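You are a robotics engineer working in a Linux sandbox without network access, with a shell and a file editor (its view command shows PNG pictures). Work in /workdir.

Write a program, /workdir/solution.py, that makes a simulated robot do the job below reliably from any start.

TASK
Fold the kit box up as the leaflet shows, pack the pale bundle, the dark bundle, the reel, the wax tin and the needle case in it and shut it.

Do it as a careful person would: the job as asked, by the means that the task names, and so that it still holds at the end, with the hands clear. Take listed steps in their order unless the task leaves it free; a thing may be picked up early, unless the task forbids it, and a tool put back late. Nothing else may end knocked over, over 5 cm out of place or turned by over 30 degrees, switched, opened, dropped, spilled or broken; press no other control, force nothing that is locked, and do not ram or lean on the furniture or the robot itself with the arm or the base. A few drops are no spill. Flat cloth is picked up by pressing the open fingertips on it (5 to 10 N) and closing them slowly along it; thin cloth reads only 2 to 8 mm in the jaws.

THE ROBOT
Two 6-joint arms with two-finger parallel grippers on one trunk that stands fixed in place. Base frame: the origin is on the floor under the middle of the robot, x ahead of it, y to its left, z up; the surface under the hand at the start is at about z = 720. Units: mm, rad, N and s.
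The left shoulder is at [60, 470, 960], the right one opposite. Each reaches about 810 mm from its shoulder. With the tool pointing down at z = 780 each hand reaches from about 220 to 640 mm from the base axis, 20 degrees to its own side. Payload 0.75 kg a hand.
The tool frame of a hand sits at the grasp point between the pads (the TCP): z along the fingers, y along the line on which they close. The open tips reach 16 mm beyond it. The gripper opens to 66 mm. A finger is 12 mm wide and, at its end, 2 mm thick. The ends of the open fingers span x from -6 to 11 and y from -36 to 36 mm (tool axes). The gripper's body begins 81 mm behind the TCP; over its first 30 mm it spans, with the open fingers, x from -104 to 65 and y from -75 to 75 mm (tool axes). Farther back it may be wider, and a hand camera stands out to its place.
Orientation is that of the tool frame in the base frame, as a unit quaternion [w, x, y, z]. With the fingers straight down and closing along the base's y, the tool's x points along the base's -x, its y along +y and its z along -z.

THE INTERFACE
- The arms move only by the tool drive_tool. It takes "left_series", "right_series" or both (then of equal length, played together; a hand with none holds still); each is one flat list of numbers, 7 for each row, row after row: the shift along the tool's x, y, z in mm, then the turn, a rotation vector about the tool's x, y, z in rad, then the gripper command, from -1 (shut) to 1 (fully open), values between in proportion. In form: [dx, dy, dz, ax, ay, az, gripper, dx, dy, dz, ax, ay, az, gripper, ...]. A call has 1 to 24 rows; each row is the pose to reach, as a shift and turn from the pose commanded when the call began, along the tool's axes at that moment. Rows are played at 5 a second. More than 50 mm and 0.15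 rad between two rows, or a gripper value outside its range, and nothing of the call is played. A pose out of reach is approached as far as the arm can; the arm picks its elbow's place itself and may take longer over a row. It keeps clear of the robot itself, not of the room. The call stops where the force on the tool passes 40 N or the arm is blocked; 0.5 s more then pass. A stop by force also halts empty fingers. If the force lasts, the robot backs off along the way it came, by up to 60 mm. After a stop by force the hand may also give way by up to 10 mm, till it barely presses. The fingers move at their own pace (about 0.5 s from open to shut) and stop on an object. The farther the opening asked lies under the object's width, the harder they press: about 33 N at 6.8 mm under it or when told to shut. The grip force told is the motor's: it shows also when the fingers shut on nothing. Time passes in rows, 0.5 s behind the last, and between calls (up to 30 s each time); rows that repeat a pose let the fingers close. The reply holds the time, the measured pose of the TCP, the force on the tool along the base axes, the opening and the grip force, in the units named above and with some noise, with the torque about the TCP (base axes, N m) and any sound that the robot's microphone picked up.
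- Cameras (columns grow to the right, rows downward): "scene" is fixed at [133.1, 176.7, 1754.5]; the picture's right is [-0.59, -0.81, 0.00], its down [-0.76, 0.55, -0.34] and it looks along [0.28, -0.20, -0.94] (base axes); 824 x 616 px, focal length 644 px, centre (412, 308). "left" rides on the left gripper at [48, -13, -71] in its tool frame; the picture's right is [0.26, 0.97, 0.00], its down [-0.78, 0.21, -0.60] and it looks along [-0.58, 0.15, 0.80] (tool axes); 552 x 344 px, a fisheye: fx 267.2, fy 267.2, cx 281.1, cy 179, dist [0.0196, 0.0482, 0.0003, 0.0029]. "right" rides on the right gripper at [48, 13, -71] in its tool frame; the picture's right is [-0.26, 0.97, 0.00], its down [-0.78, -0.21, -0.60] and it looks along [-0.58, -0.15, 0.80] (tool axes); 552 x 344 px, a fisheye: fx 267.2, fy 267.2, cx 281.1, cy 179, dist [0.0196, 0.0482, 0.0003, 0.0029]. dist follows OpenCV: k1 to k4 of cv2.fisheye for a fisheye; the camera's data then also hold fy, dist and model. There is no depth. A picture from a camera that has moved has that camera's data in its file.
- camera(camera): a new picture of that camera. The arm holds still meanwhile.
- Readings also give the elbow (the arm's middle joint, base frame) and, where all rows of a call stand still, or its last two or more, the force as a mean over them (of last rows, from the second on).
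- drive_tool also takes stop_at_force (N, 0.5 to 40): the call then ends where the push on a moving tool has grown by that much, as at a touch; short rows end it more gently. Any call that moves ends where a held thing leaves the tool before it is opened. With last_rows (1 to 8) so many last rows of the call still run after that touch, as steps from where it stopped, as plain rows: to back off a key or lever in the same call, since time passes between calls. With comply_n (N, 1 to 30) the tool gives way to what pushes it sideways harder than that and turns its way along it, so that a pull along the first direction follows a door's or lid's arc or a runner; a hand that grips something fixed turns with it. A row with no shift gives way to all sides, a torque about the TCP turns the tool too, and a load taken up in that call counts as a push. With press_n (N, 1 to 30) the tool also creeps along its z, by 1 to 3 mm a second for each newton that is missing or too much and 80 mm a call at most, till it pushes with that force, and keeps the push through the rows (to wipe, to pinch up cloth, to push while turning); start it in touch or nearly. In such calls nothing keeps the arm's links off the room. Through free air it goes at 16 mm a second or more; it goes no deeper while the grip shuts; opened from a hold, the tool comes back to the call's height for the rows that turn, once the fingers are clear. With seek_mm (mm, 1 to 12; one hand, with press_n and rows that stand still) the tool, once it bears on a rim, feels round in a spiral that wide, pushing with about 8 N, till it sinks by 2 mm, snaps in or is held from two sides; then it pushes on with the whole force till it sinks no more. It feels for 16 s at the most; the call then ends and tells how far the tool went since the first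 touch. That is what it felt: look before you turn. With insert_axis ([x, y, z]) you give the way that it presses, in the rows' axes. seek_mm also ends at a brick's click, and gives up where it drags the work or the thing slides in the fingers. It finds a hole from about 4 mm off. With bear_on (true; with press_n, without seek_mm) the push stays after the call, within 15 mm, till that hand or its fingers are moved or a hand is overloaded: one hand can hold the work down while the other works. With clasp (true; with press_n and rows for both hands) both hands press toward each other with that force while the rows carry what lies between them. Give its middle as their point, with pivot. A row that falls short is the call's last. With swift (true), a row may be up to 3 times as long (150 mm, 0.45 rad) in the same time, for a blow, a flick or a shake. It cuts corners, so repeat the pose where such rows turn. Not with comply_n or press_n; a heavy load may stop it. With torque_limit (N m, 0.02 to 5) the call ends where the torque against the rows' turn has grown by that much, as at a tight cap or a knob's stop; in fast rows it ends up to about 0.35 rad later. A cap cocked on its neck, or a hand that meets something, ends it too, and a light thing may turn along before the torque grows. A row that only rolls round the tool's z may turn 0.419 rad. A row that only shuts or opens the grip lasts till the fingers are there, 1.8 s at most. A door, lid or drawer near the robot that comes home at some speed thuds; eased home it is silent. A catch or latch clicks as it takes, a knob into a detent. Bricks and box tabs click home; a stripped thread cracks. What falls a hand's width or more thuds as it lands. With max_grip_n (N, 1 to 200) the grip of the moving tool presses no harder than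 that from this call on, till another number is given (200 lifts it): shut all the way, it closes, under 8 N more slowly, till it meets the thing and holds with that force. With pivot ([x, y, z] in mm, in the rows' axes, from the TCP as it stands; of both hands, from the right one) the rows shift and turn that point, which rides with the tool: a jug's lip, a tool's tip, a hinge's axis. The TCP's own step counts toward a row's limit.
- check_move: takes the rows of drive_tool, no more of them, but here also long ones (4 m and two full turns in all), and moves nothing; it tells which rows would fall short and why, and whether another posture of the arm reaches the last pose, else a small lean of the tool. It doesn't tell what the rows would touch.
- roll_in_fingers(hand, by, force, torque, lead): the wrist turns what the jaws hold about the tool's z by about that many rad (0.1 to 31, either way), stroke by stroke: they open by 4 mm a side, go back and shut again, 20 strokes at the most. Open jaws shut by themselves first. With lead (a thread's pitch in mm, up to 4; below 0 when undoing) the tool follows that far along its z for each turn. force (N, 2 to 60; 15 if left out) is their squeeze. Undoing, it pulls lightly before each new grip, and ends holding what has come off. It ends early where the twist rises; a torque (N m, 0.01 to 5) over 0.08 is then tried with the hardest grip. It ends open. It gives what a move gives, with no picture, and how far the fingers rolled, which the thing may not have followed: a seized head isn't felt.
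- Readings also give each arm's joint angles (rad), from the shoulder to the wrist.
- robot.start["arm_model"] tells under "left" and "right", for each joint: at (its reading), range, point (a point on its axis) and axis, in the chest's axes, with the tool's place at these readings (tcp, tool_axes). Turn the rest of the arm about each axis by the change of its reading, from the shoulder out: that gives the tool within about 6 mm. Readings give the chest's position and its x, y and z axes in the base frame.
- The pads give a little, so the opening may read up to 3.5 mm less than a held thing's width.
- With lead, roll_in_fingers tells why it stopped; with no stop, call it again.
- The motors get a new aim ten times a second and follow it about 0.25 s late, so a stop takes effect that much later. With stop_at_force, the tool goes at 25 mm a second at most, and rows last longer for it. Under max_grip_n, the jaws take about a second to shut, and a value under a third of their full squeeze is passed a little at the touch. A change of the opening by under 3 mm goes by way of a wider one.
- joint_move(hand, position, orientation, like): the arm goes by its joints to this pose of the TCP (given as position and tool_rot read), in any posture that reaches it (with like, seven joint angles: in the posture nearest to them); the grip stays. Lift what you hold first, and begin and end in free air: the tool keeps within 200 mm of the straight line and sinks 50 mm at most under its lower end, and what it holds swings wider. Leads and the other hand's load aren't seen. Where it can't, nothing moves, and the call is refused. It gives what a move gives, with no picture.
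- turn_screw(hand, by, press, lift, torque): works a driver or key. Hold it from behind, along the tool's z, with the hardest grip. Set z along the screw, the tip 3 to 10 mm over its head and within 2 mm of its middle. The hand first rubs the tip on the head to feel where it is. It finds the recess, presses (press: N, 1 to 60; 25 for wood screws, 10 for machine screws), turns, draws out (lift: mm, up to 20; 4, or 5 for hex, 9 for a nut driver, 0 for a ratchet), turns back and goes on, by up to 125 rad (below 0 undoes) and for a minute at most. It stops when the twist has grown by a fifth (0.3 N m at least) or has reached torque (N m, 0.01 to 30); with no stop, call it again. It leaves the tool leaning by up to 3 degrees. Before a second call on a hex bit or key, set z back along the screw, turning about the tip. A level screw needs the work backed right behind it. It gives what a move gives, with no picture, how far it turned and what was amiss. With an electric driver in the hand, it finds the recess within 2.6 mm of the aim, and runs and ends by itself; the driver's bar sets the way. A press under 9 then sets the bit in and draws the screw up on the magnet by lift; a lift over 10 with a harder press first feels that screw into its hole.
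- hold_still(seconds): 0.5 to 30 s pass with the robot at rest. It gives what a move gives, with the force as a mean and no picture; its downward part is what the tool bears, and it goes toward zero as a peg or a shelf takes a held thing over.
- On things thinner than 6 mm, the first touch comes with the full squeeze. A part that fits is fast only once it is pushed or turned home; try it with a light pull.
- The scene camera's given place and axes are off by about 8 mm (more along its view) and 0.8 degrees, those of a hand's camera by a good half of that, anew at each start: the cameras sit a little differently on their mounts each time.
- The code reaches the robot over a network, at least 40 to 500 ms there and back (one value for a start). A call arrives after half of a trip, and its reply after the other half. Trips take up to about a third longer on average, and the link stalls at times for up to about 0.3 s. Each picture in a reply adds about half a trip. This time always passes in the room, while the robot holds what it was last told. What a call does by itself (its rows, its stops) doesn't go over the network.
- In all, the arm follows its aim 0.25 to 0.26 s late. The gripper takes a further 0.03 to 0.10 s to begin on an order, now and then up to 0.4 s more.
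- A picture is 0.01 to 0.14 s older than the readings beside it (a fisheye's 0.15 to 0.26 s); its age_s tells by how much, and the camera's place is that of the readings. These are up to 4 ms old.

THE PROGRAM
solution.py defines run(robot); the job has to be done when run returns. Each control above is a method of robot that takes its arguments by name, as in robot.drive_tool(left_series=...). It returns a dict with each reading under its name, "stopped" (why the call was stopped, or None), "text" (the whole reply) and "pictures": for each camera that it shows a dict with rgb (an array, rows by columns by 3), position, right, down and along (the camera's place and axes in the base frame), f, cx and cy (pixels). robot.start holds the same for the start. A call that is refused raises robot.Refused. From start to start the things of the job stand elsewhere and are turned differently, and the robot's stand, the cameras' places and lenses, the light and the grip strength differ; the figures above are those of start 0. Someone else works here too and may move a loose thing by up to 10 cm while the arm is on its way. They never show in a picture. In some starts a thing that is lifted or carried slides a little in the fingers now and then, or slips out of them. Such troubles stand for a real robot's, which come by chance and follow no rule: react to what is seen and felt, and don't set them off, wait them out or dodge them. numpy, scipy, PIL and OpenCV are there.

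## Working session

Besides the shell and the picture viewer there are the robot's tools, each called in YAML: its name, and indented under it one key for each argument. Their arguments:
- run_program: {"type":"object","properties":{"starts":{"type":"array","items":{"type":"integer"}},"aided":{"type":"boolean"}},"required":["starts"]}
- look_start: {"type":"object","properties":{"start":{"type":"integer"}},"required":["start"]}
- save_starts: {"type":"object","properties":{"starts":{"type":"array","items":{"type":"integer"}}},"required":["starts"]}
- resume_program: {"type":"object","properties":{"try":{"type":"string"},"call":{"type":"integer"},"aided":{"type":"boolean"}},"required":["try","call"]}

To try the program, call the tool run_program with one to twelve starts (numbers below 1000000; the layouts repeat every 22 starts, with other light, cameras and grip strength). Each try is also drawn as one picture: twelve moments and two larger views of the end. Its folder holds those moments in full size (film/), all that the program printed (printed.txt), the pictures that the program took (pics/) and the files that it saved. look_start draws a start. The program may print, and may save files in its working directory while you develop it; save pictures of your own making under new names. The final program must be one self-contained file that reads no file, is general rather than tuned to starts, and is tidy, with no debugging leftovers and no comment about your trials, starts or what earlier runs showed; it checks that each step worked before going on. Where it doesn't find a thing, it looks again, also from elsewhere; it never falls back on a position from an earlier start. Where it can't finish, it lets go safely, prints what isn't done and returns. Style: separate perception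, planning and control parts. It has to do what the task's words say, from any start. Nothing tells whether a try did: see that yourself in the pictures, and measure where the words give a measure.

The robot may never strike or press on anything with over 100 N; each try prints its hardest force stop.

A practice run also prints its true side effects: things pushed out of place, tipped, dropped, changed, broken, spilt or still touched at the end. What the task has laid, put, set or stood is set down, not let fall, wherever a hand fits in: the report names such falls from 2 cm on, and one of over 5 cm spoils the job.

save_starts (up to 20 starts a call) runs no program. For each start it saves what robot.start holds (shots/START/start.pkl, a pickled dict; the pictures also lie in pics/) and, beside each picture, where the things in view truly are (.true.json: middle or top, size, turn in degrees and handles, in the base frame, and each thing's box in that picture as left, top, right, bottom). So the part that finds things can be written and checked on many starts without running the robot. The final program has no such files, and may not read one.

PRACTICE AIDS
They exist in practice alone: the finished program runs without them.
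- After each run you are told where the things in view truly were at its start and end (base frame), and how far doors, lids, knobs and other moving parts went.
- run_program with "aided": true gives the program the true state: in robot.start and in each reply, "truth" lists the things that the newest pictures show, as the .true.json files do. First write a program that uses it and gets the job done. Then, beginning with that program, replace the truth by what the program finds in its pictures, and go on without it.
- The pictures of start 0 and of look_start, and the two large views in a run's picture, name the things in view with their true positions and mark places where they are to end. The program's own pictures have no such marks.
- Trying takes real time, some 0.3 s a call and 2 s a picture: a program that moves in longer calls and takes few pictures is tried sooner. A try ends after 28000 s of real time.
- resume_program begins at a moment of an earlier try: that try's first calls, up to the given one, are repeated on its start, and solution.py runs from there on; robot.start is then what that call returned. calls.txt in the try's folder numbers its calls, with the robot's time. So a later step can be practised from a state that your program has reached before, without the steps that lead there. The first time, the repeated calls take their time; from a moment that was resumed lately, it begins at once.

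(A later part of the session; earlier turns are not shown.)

View /workdir/tmp/s355.png

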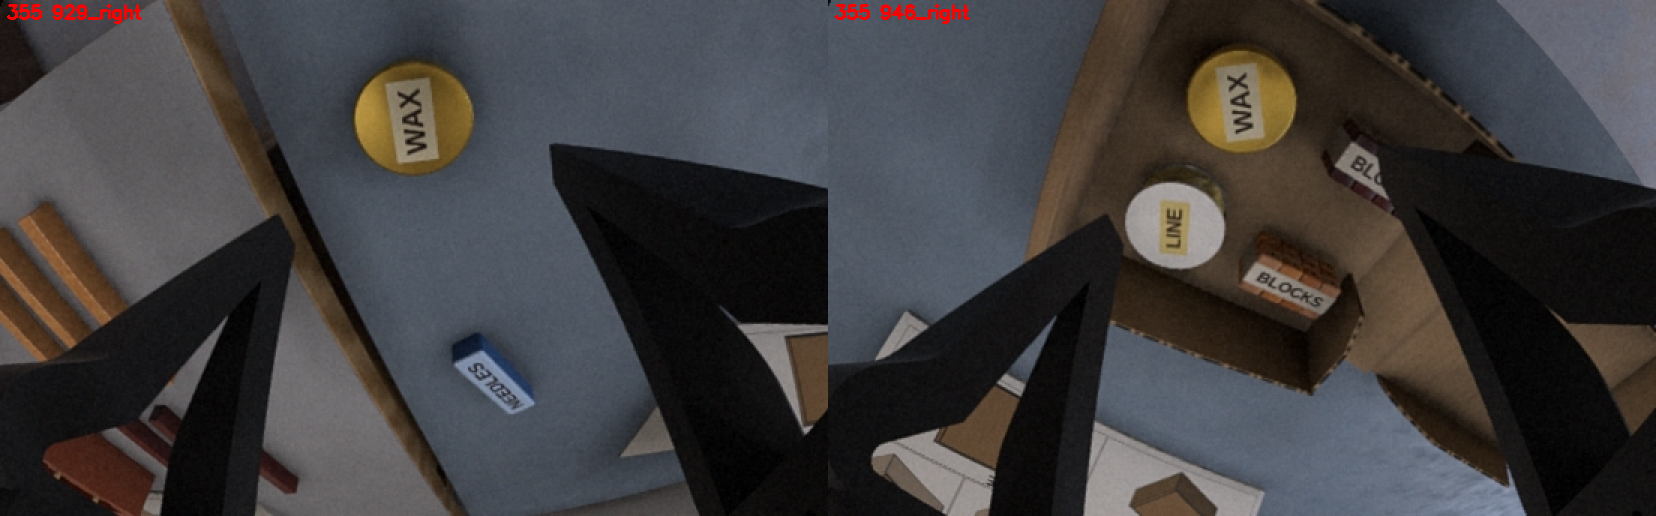

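View /workdir/tmp/g358.png

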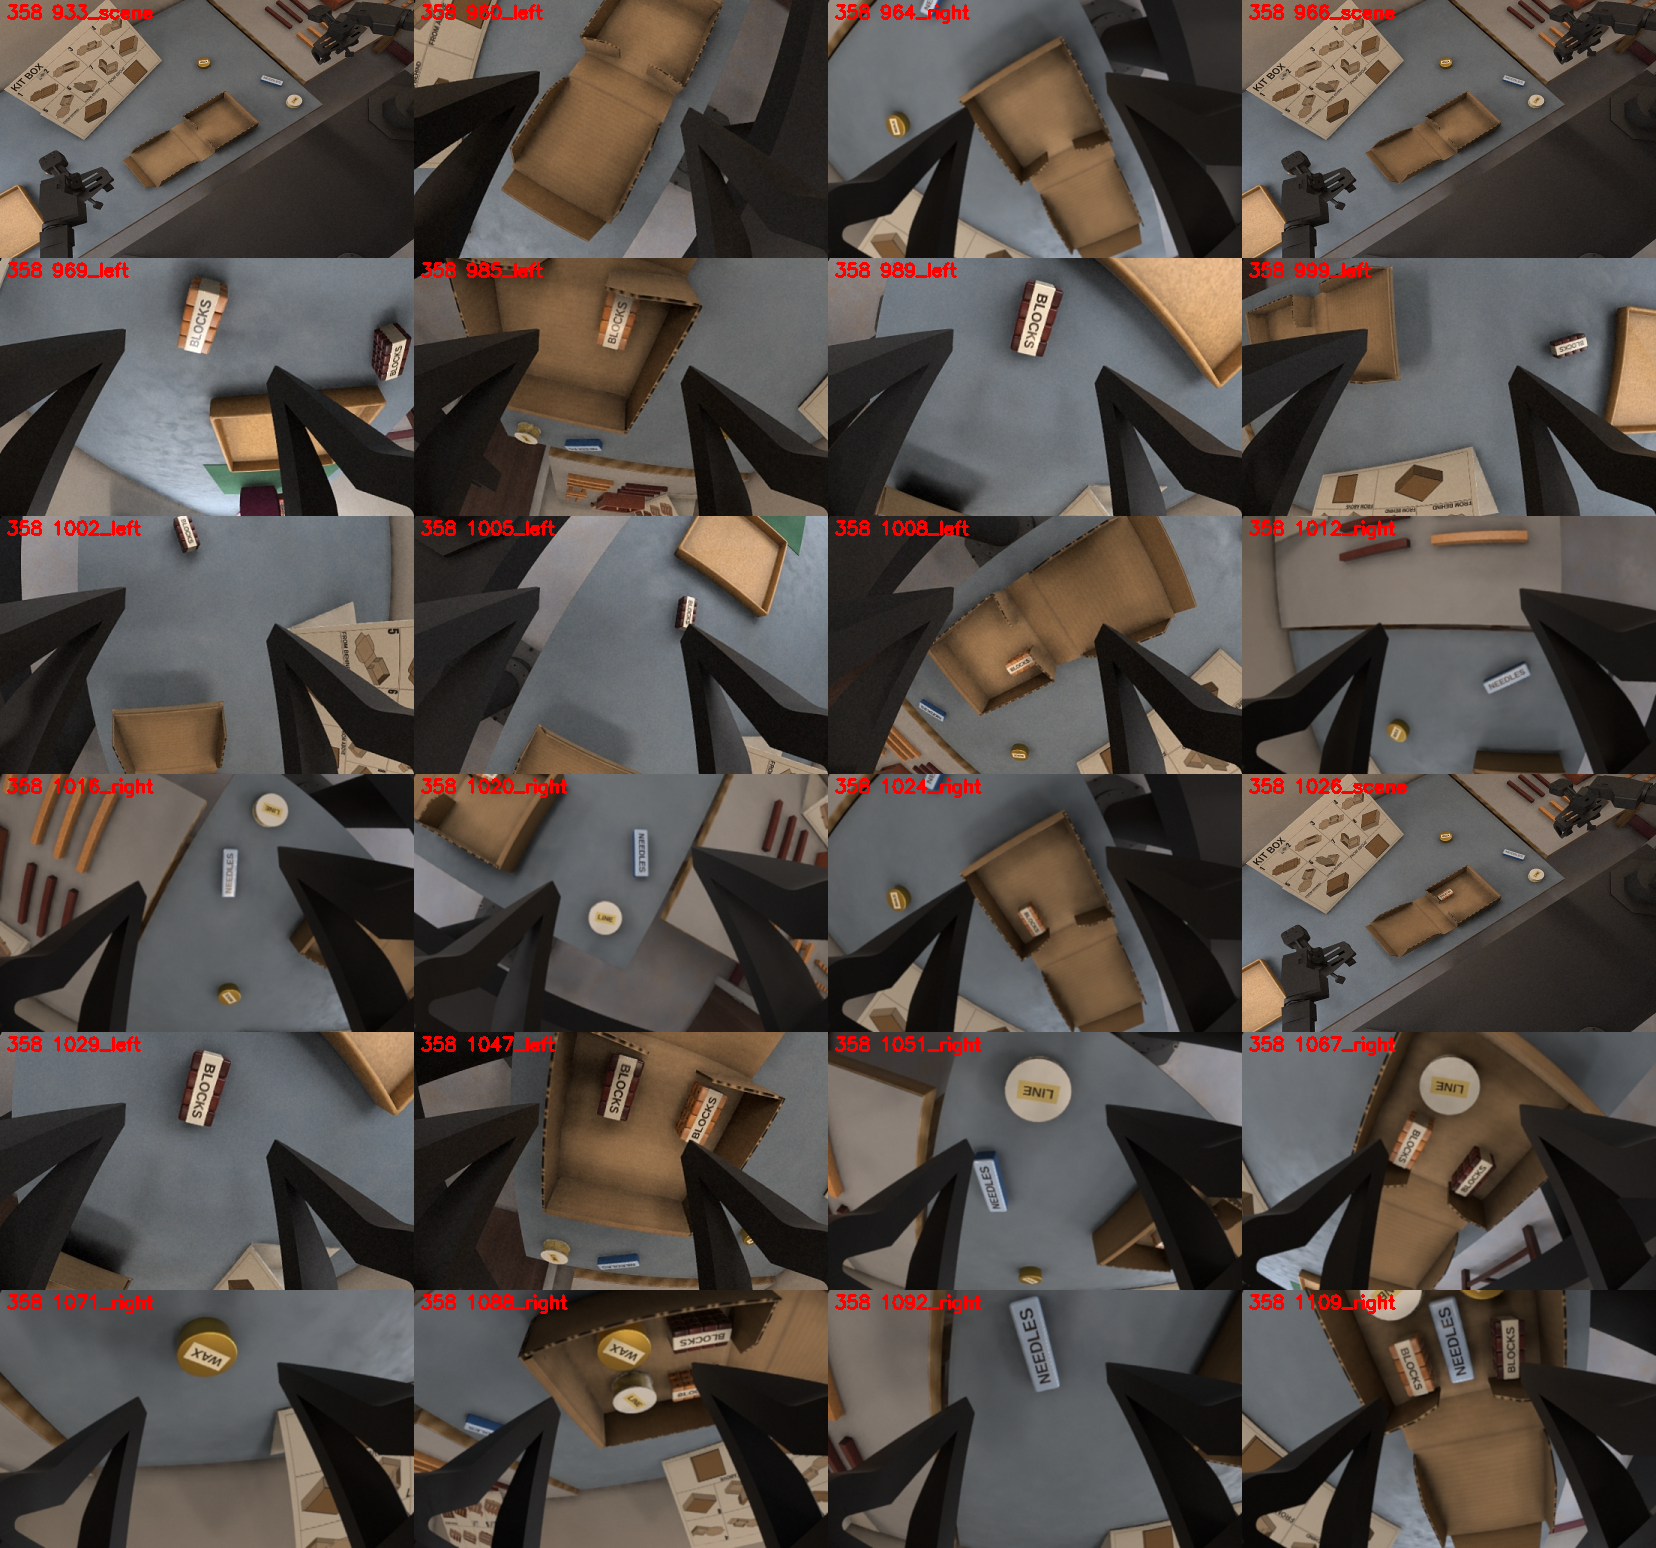

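View /workdir/tmp/g361.png

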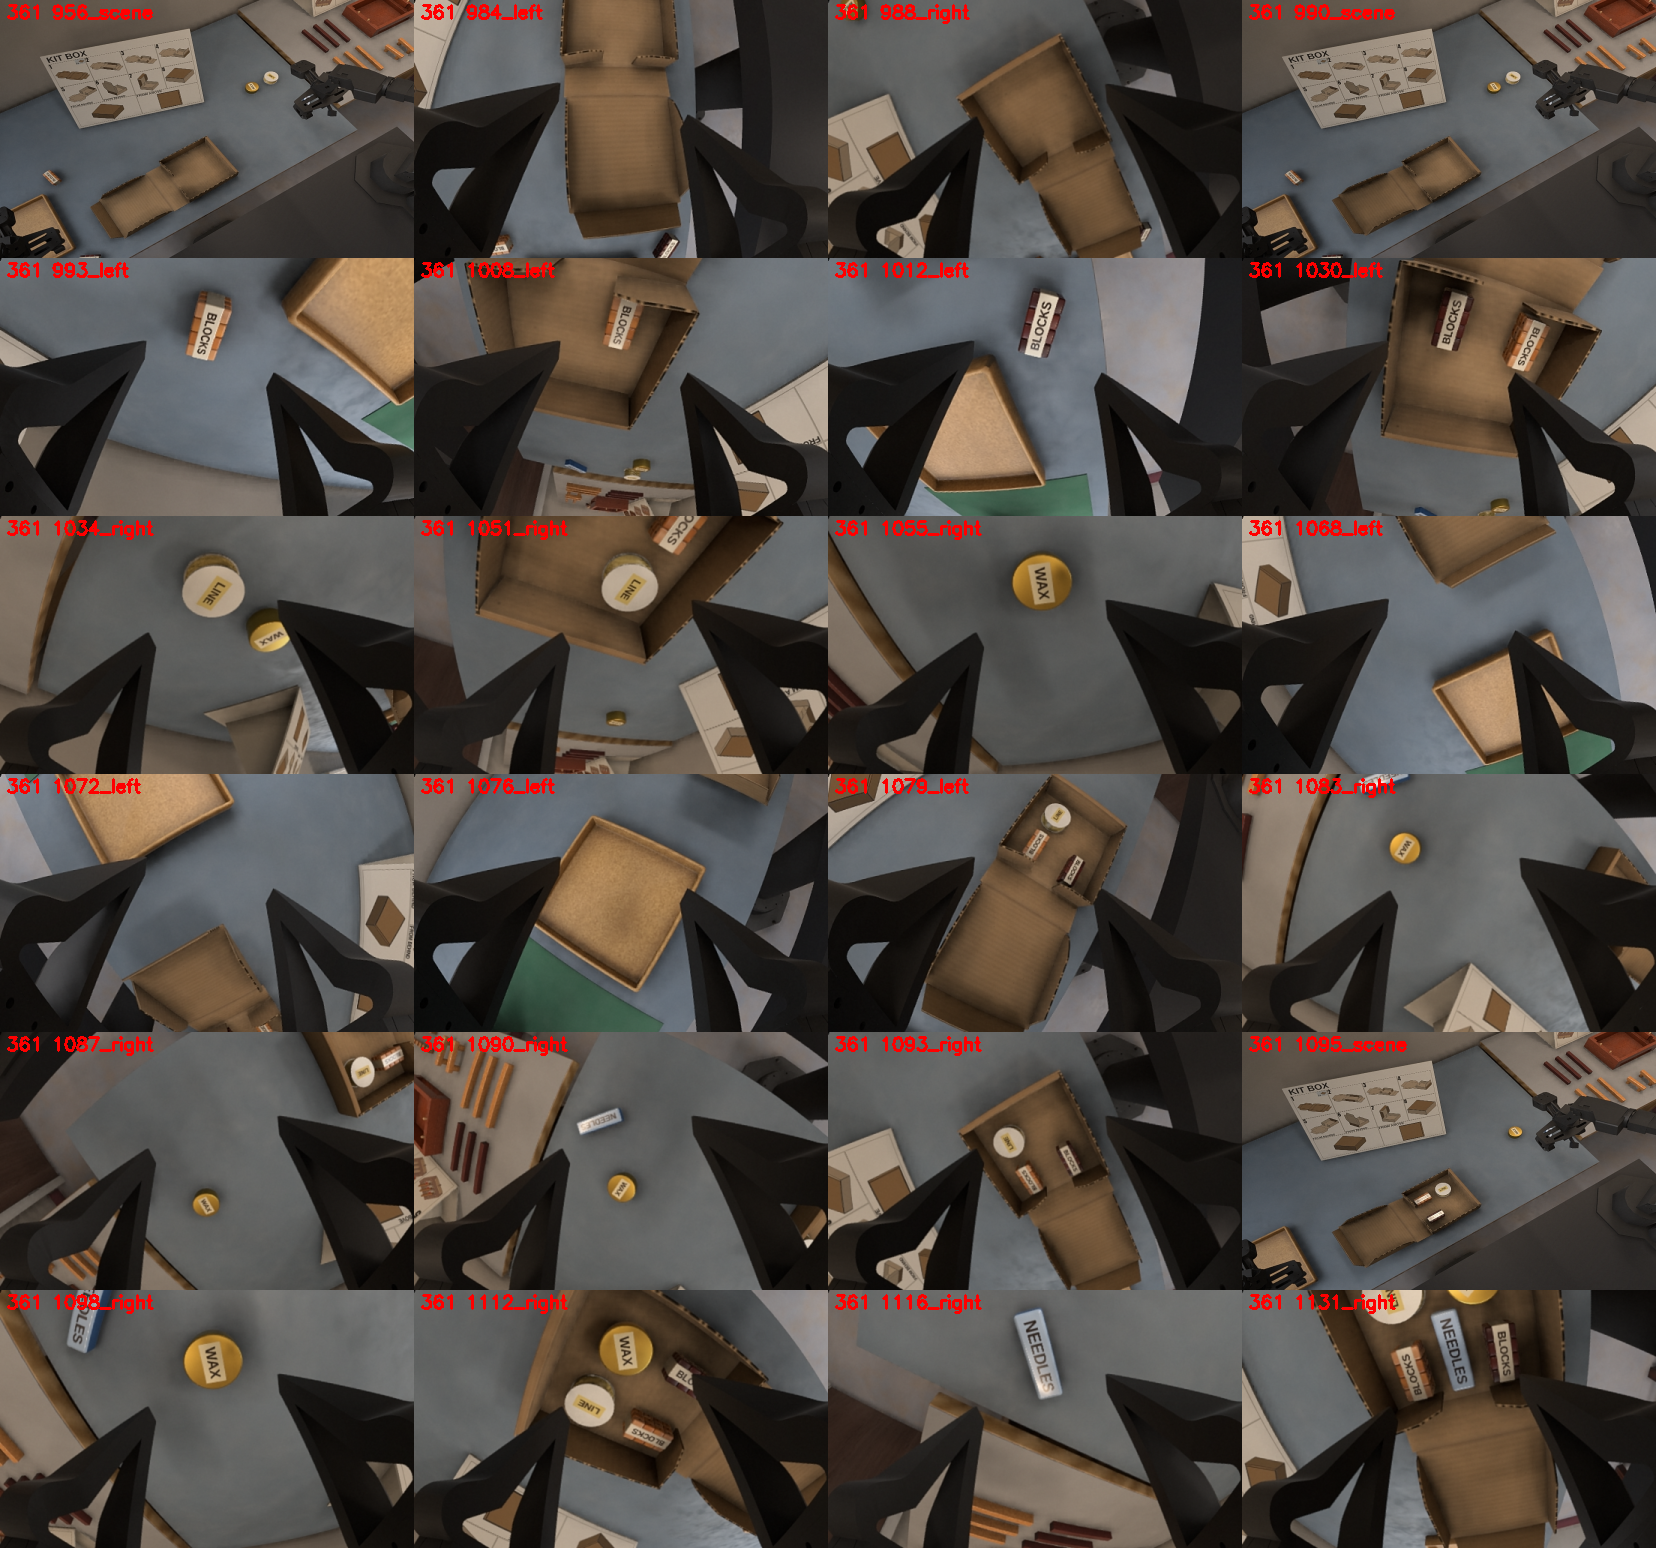

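View /workdir/tmp/g364.png

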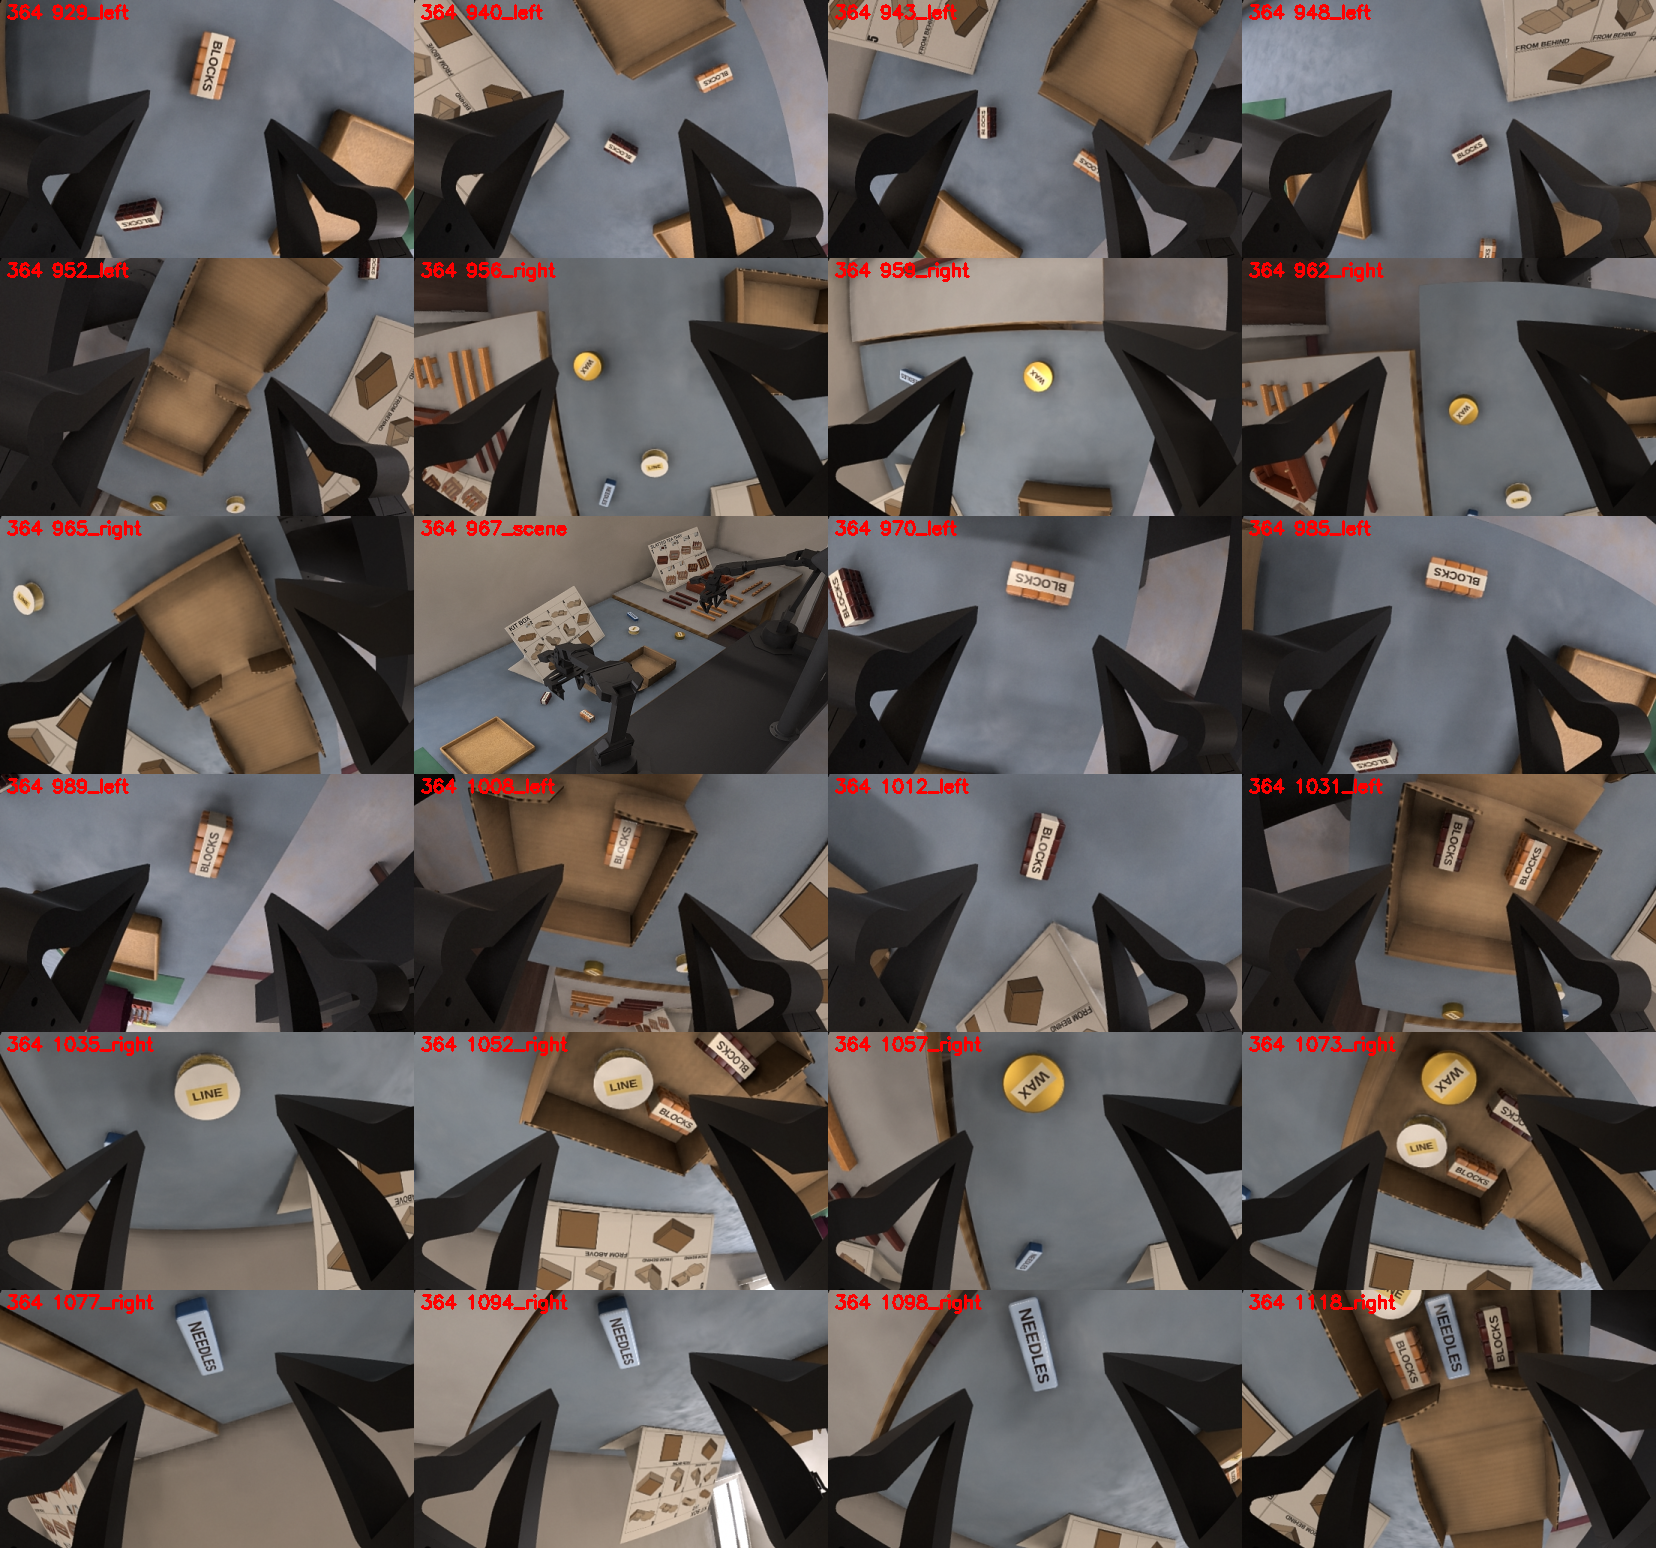

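View /workdir/tmp/g373.png

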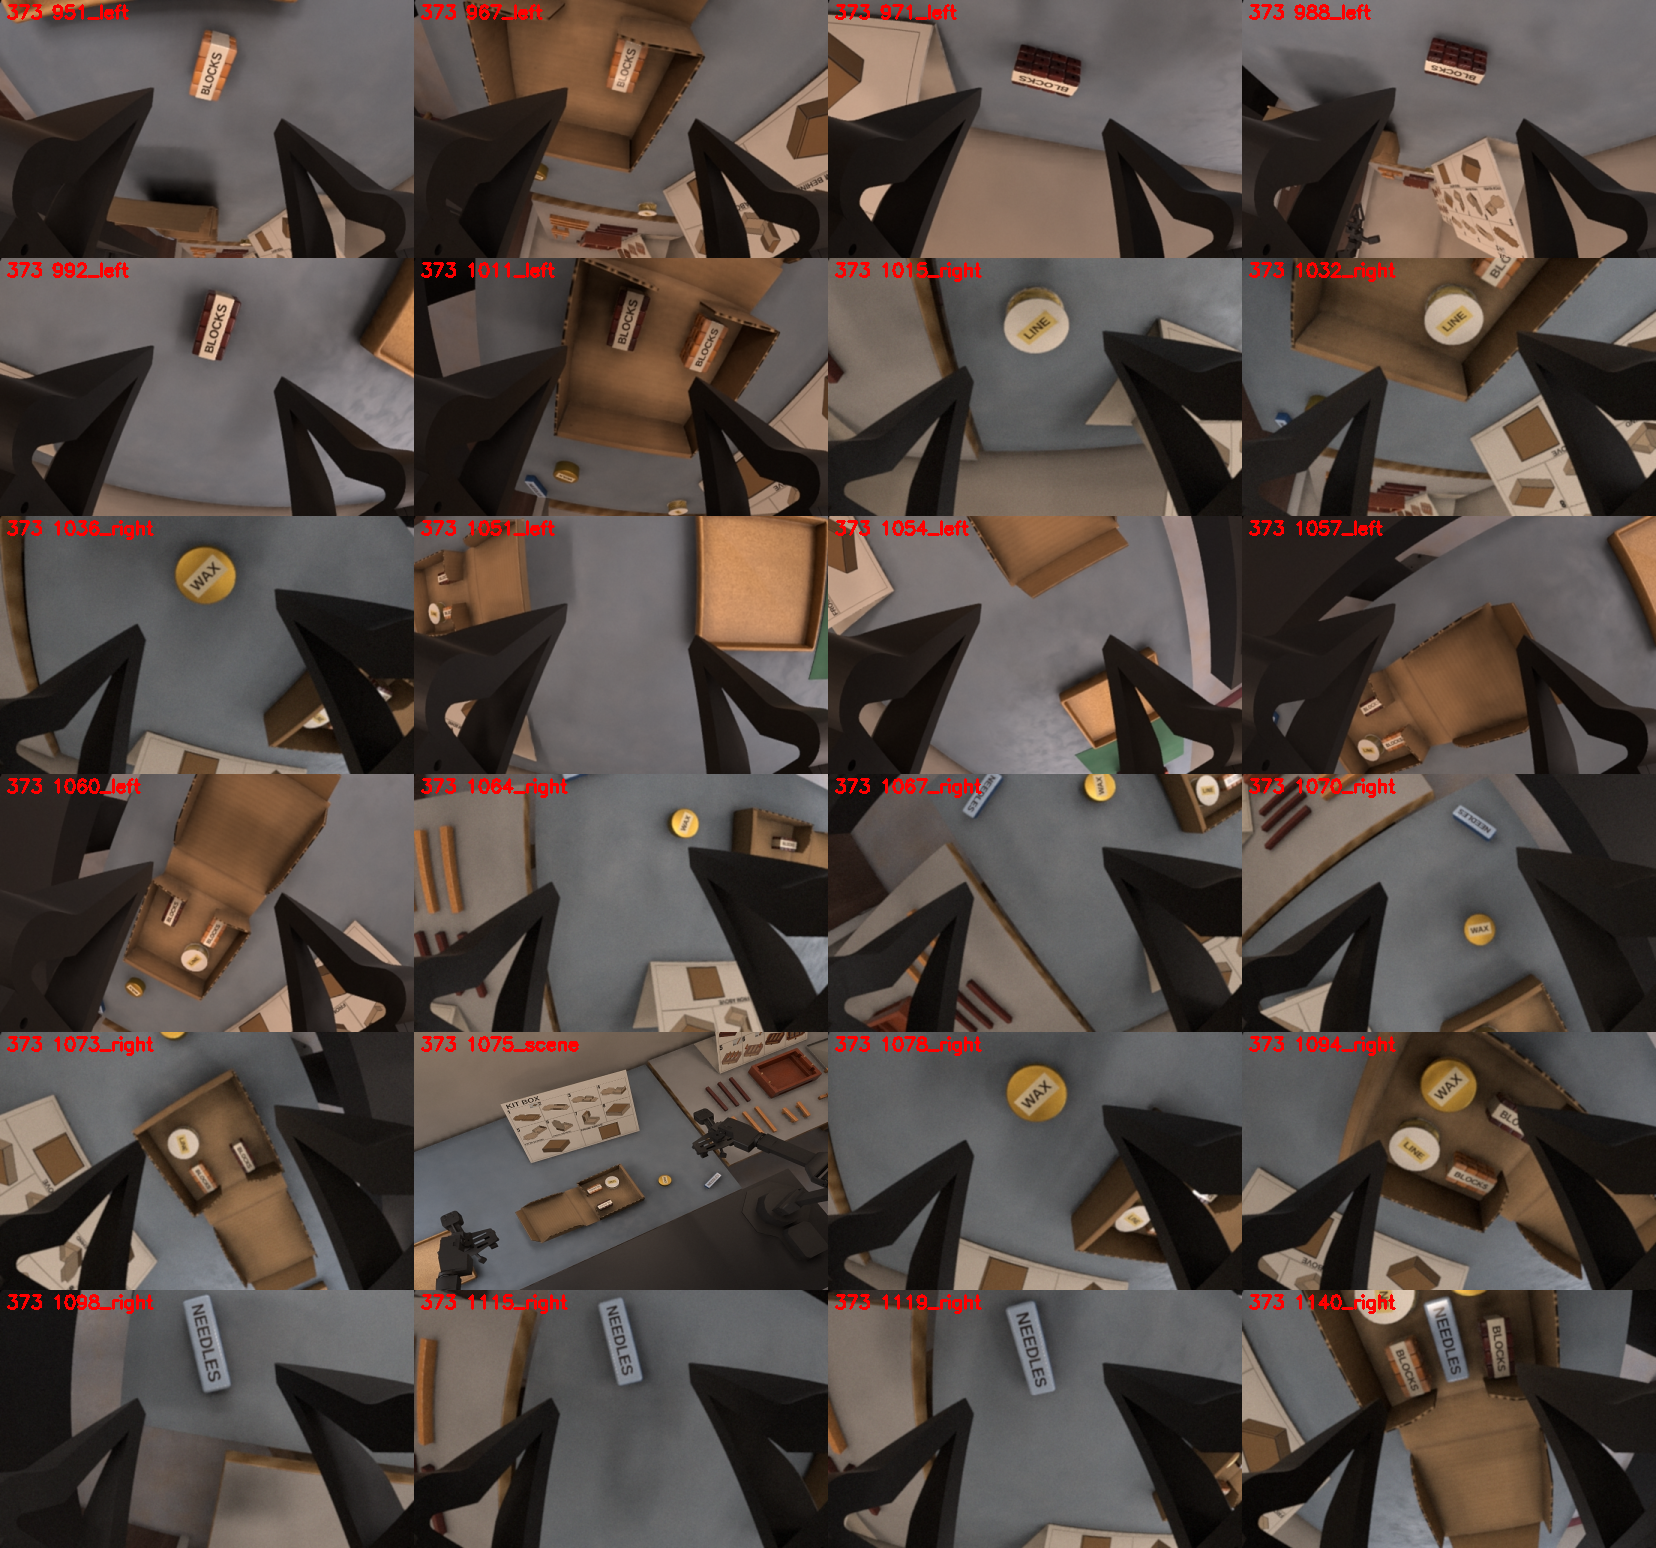

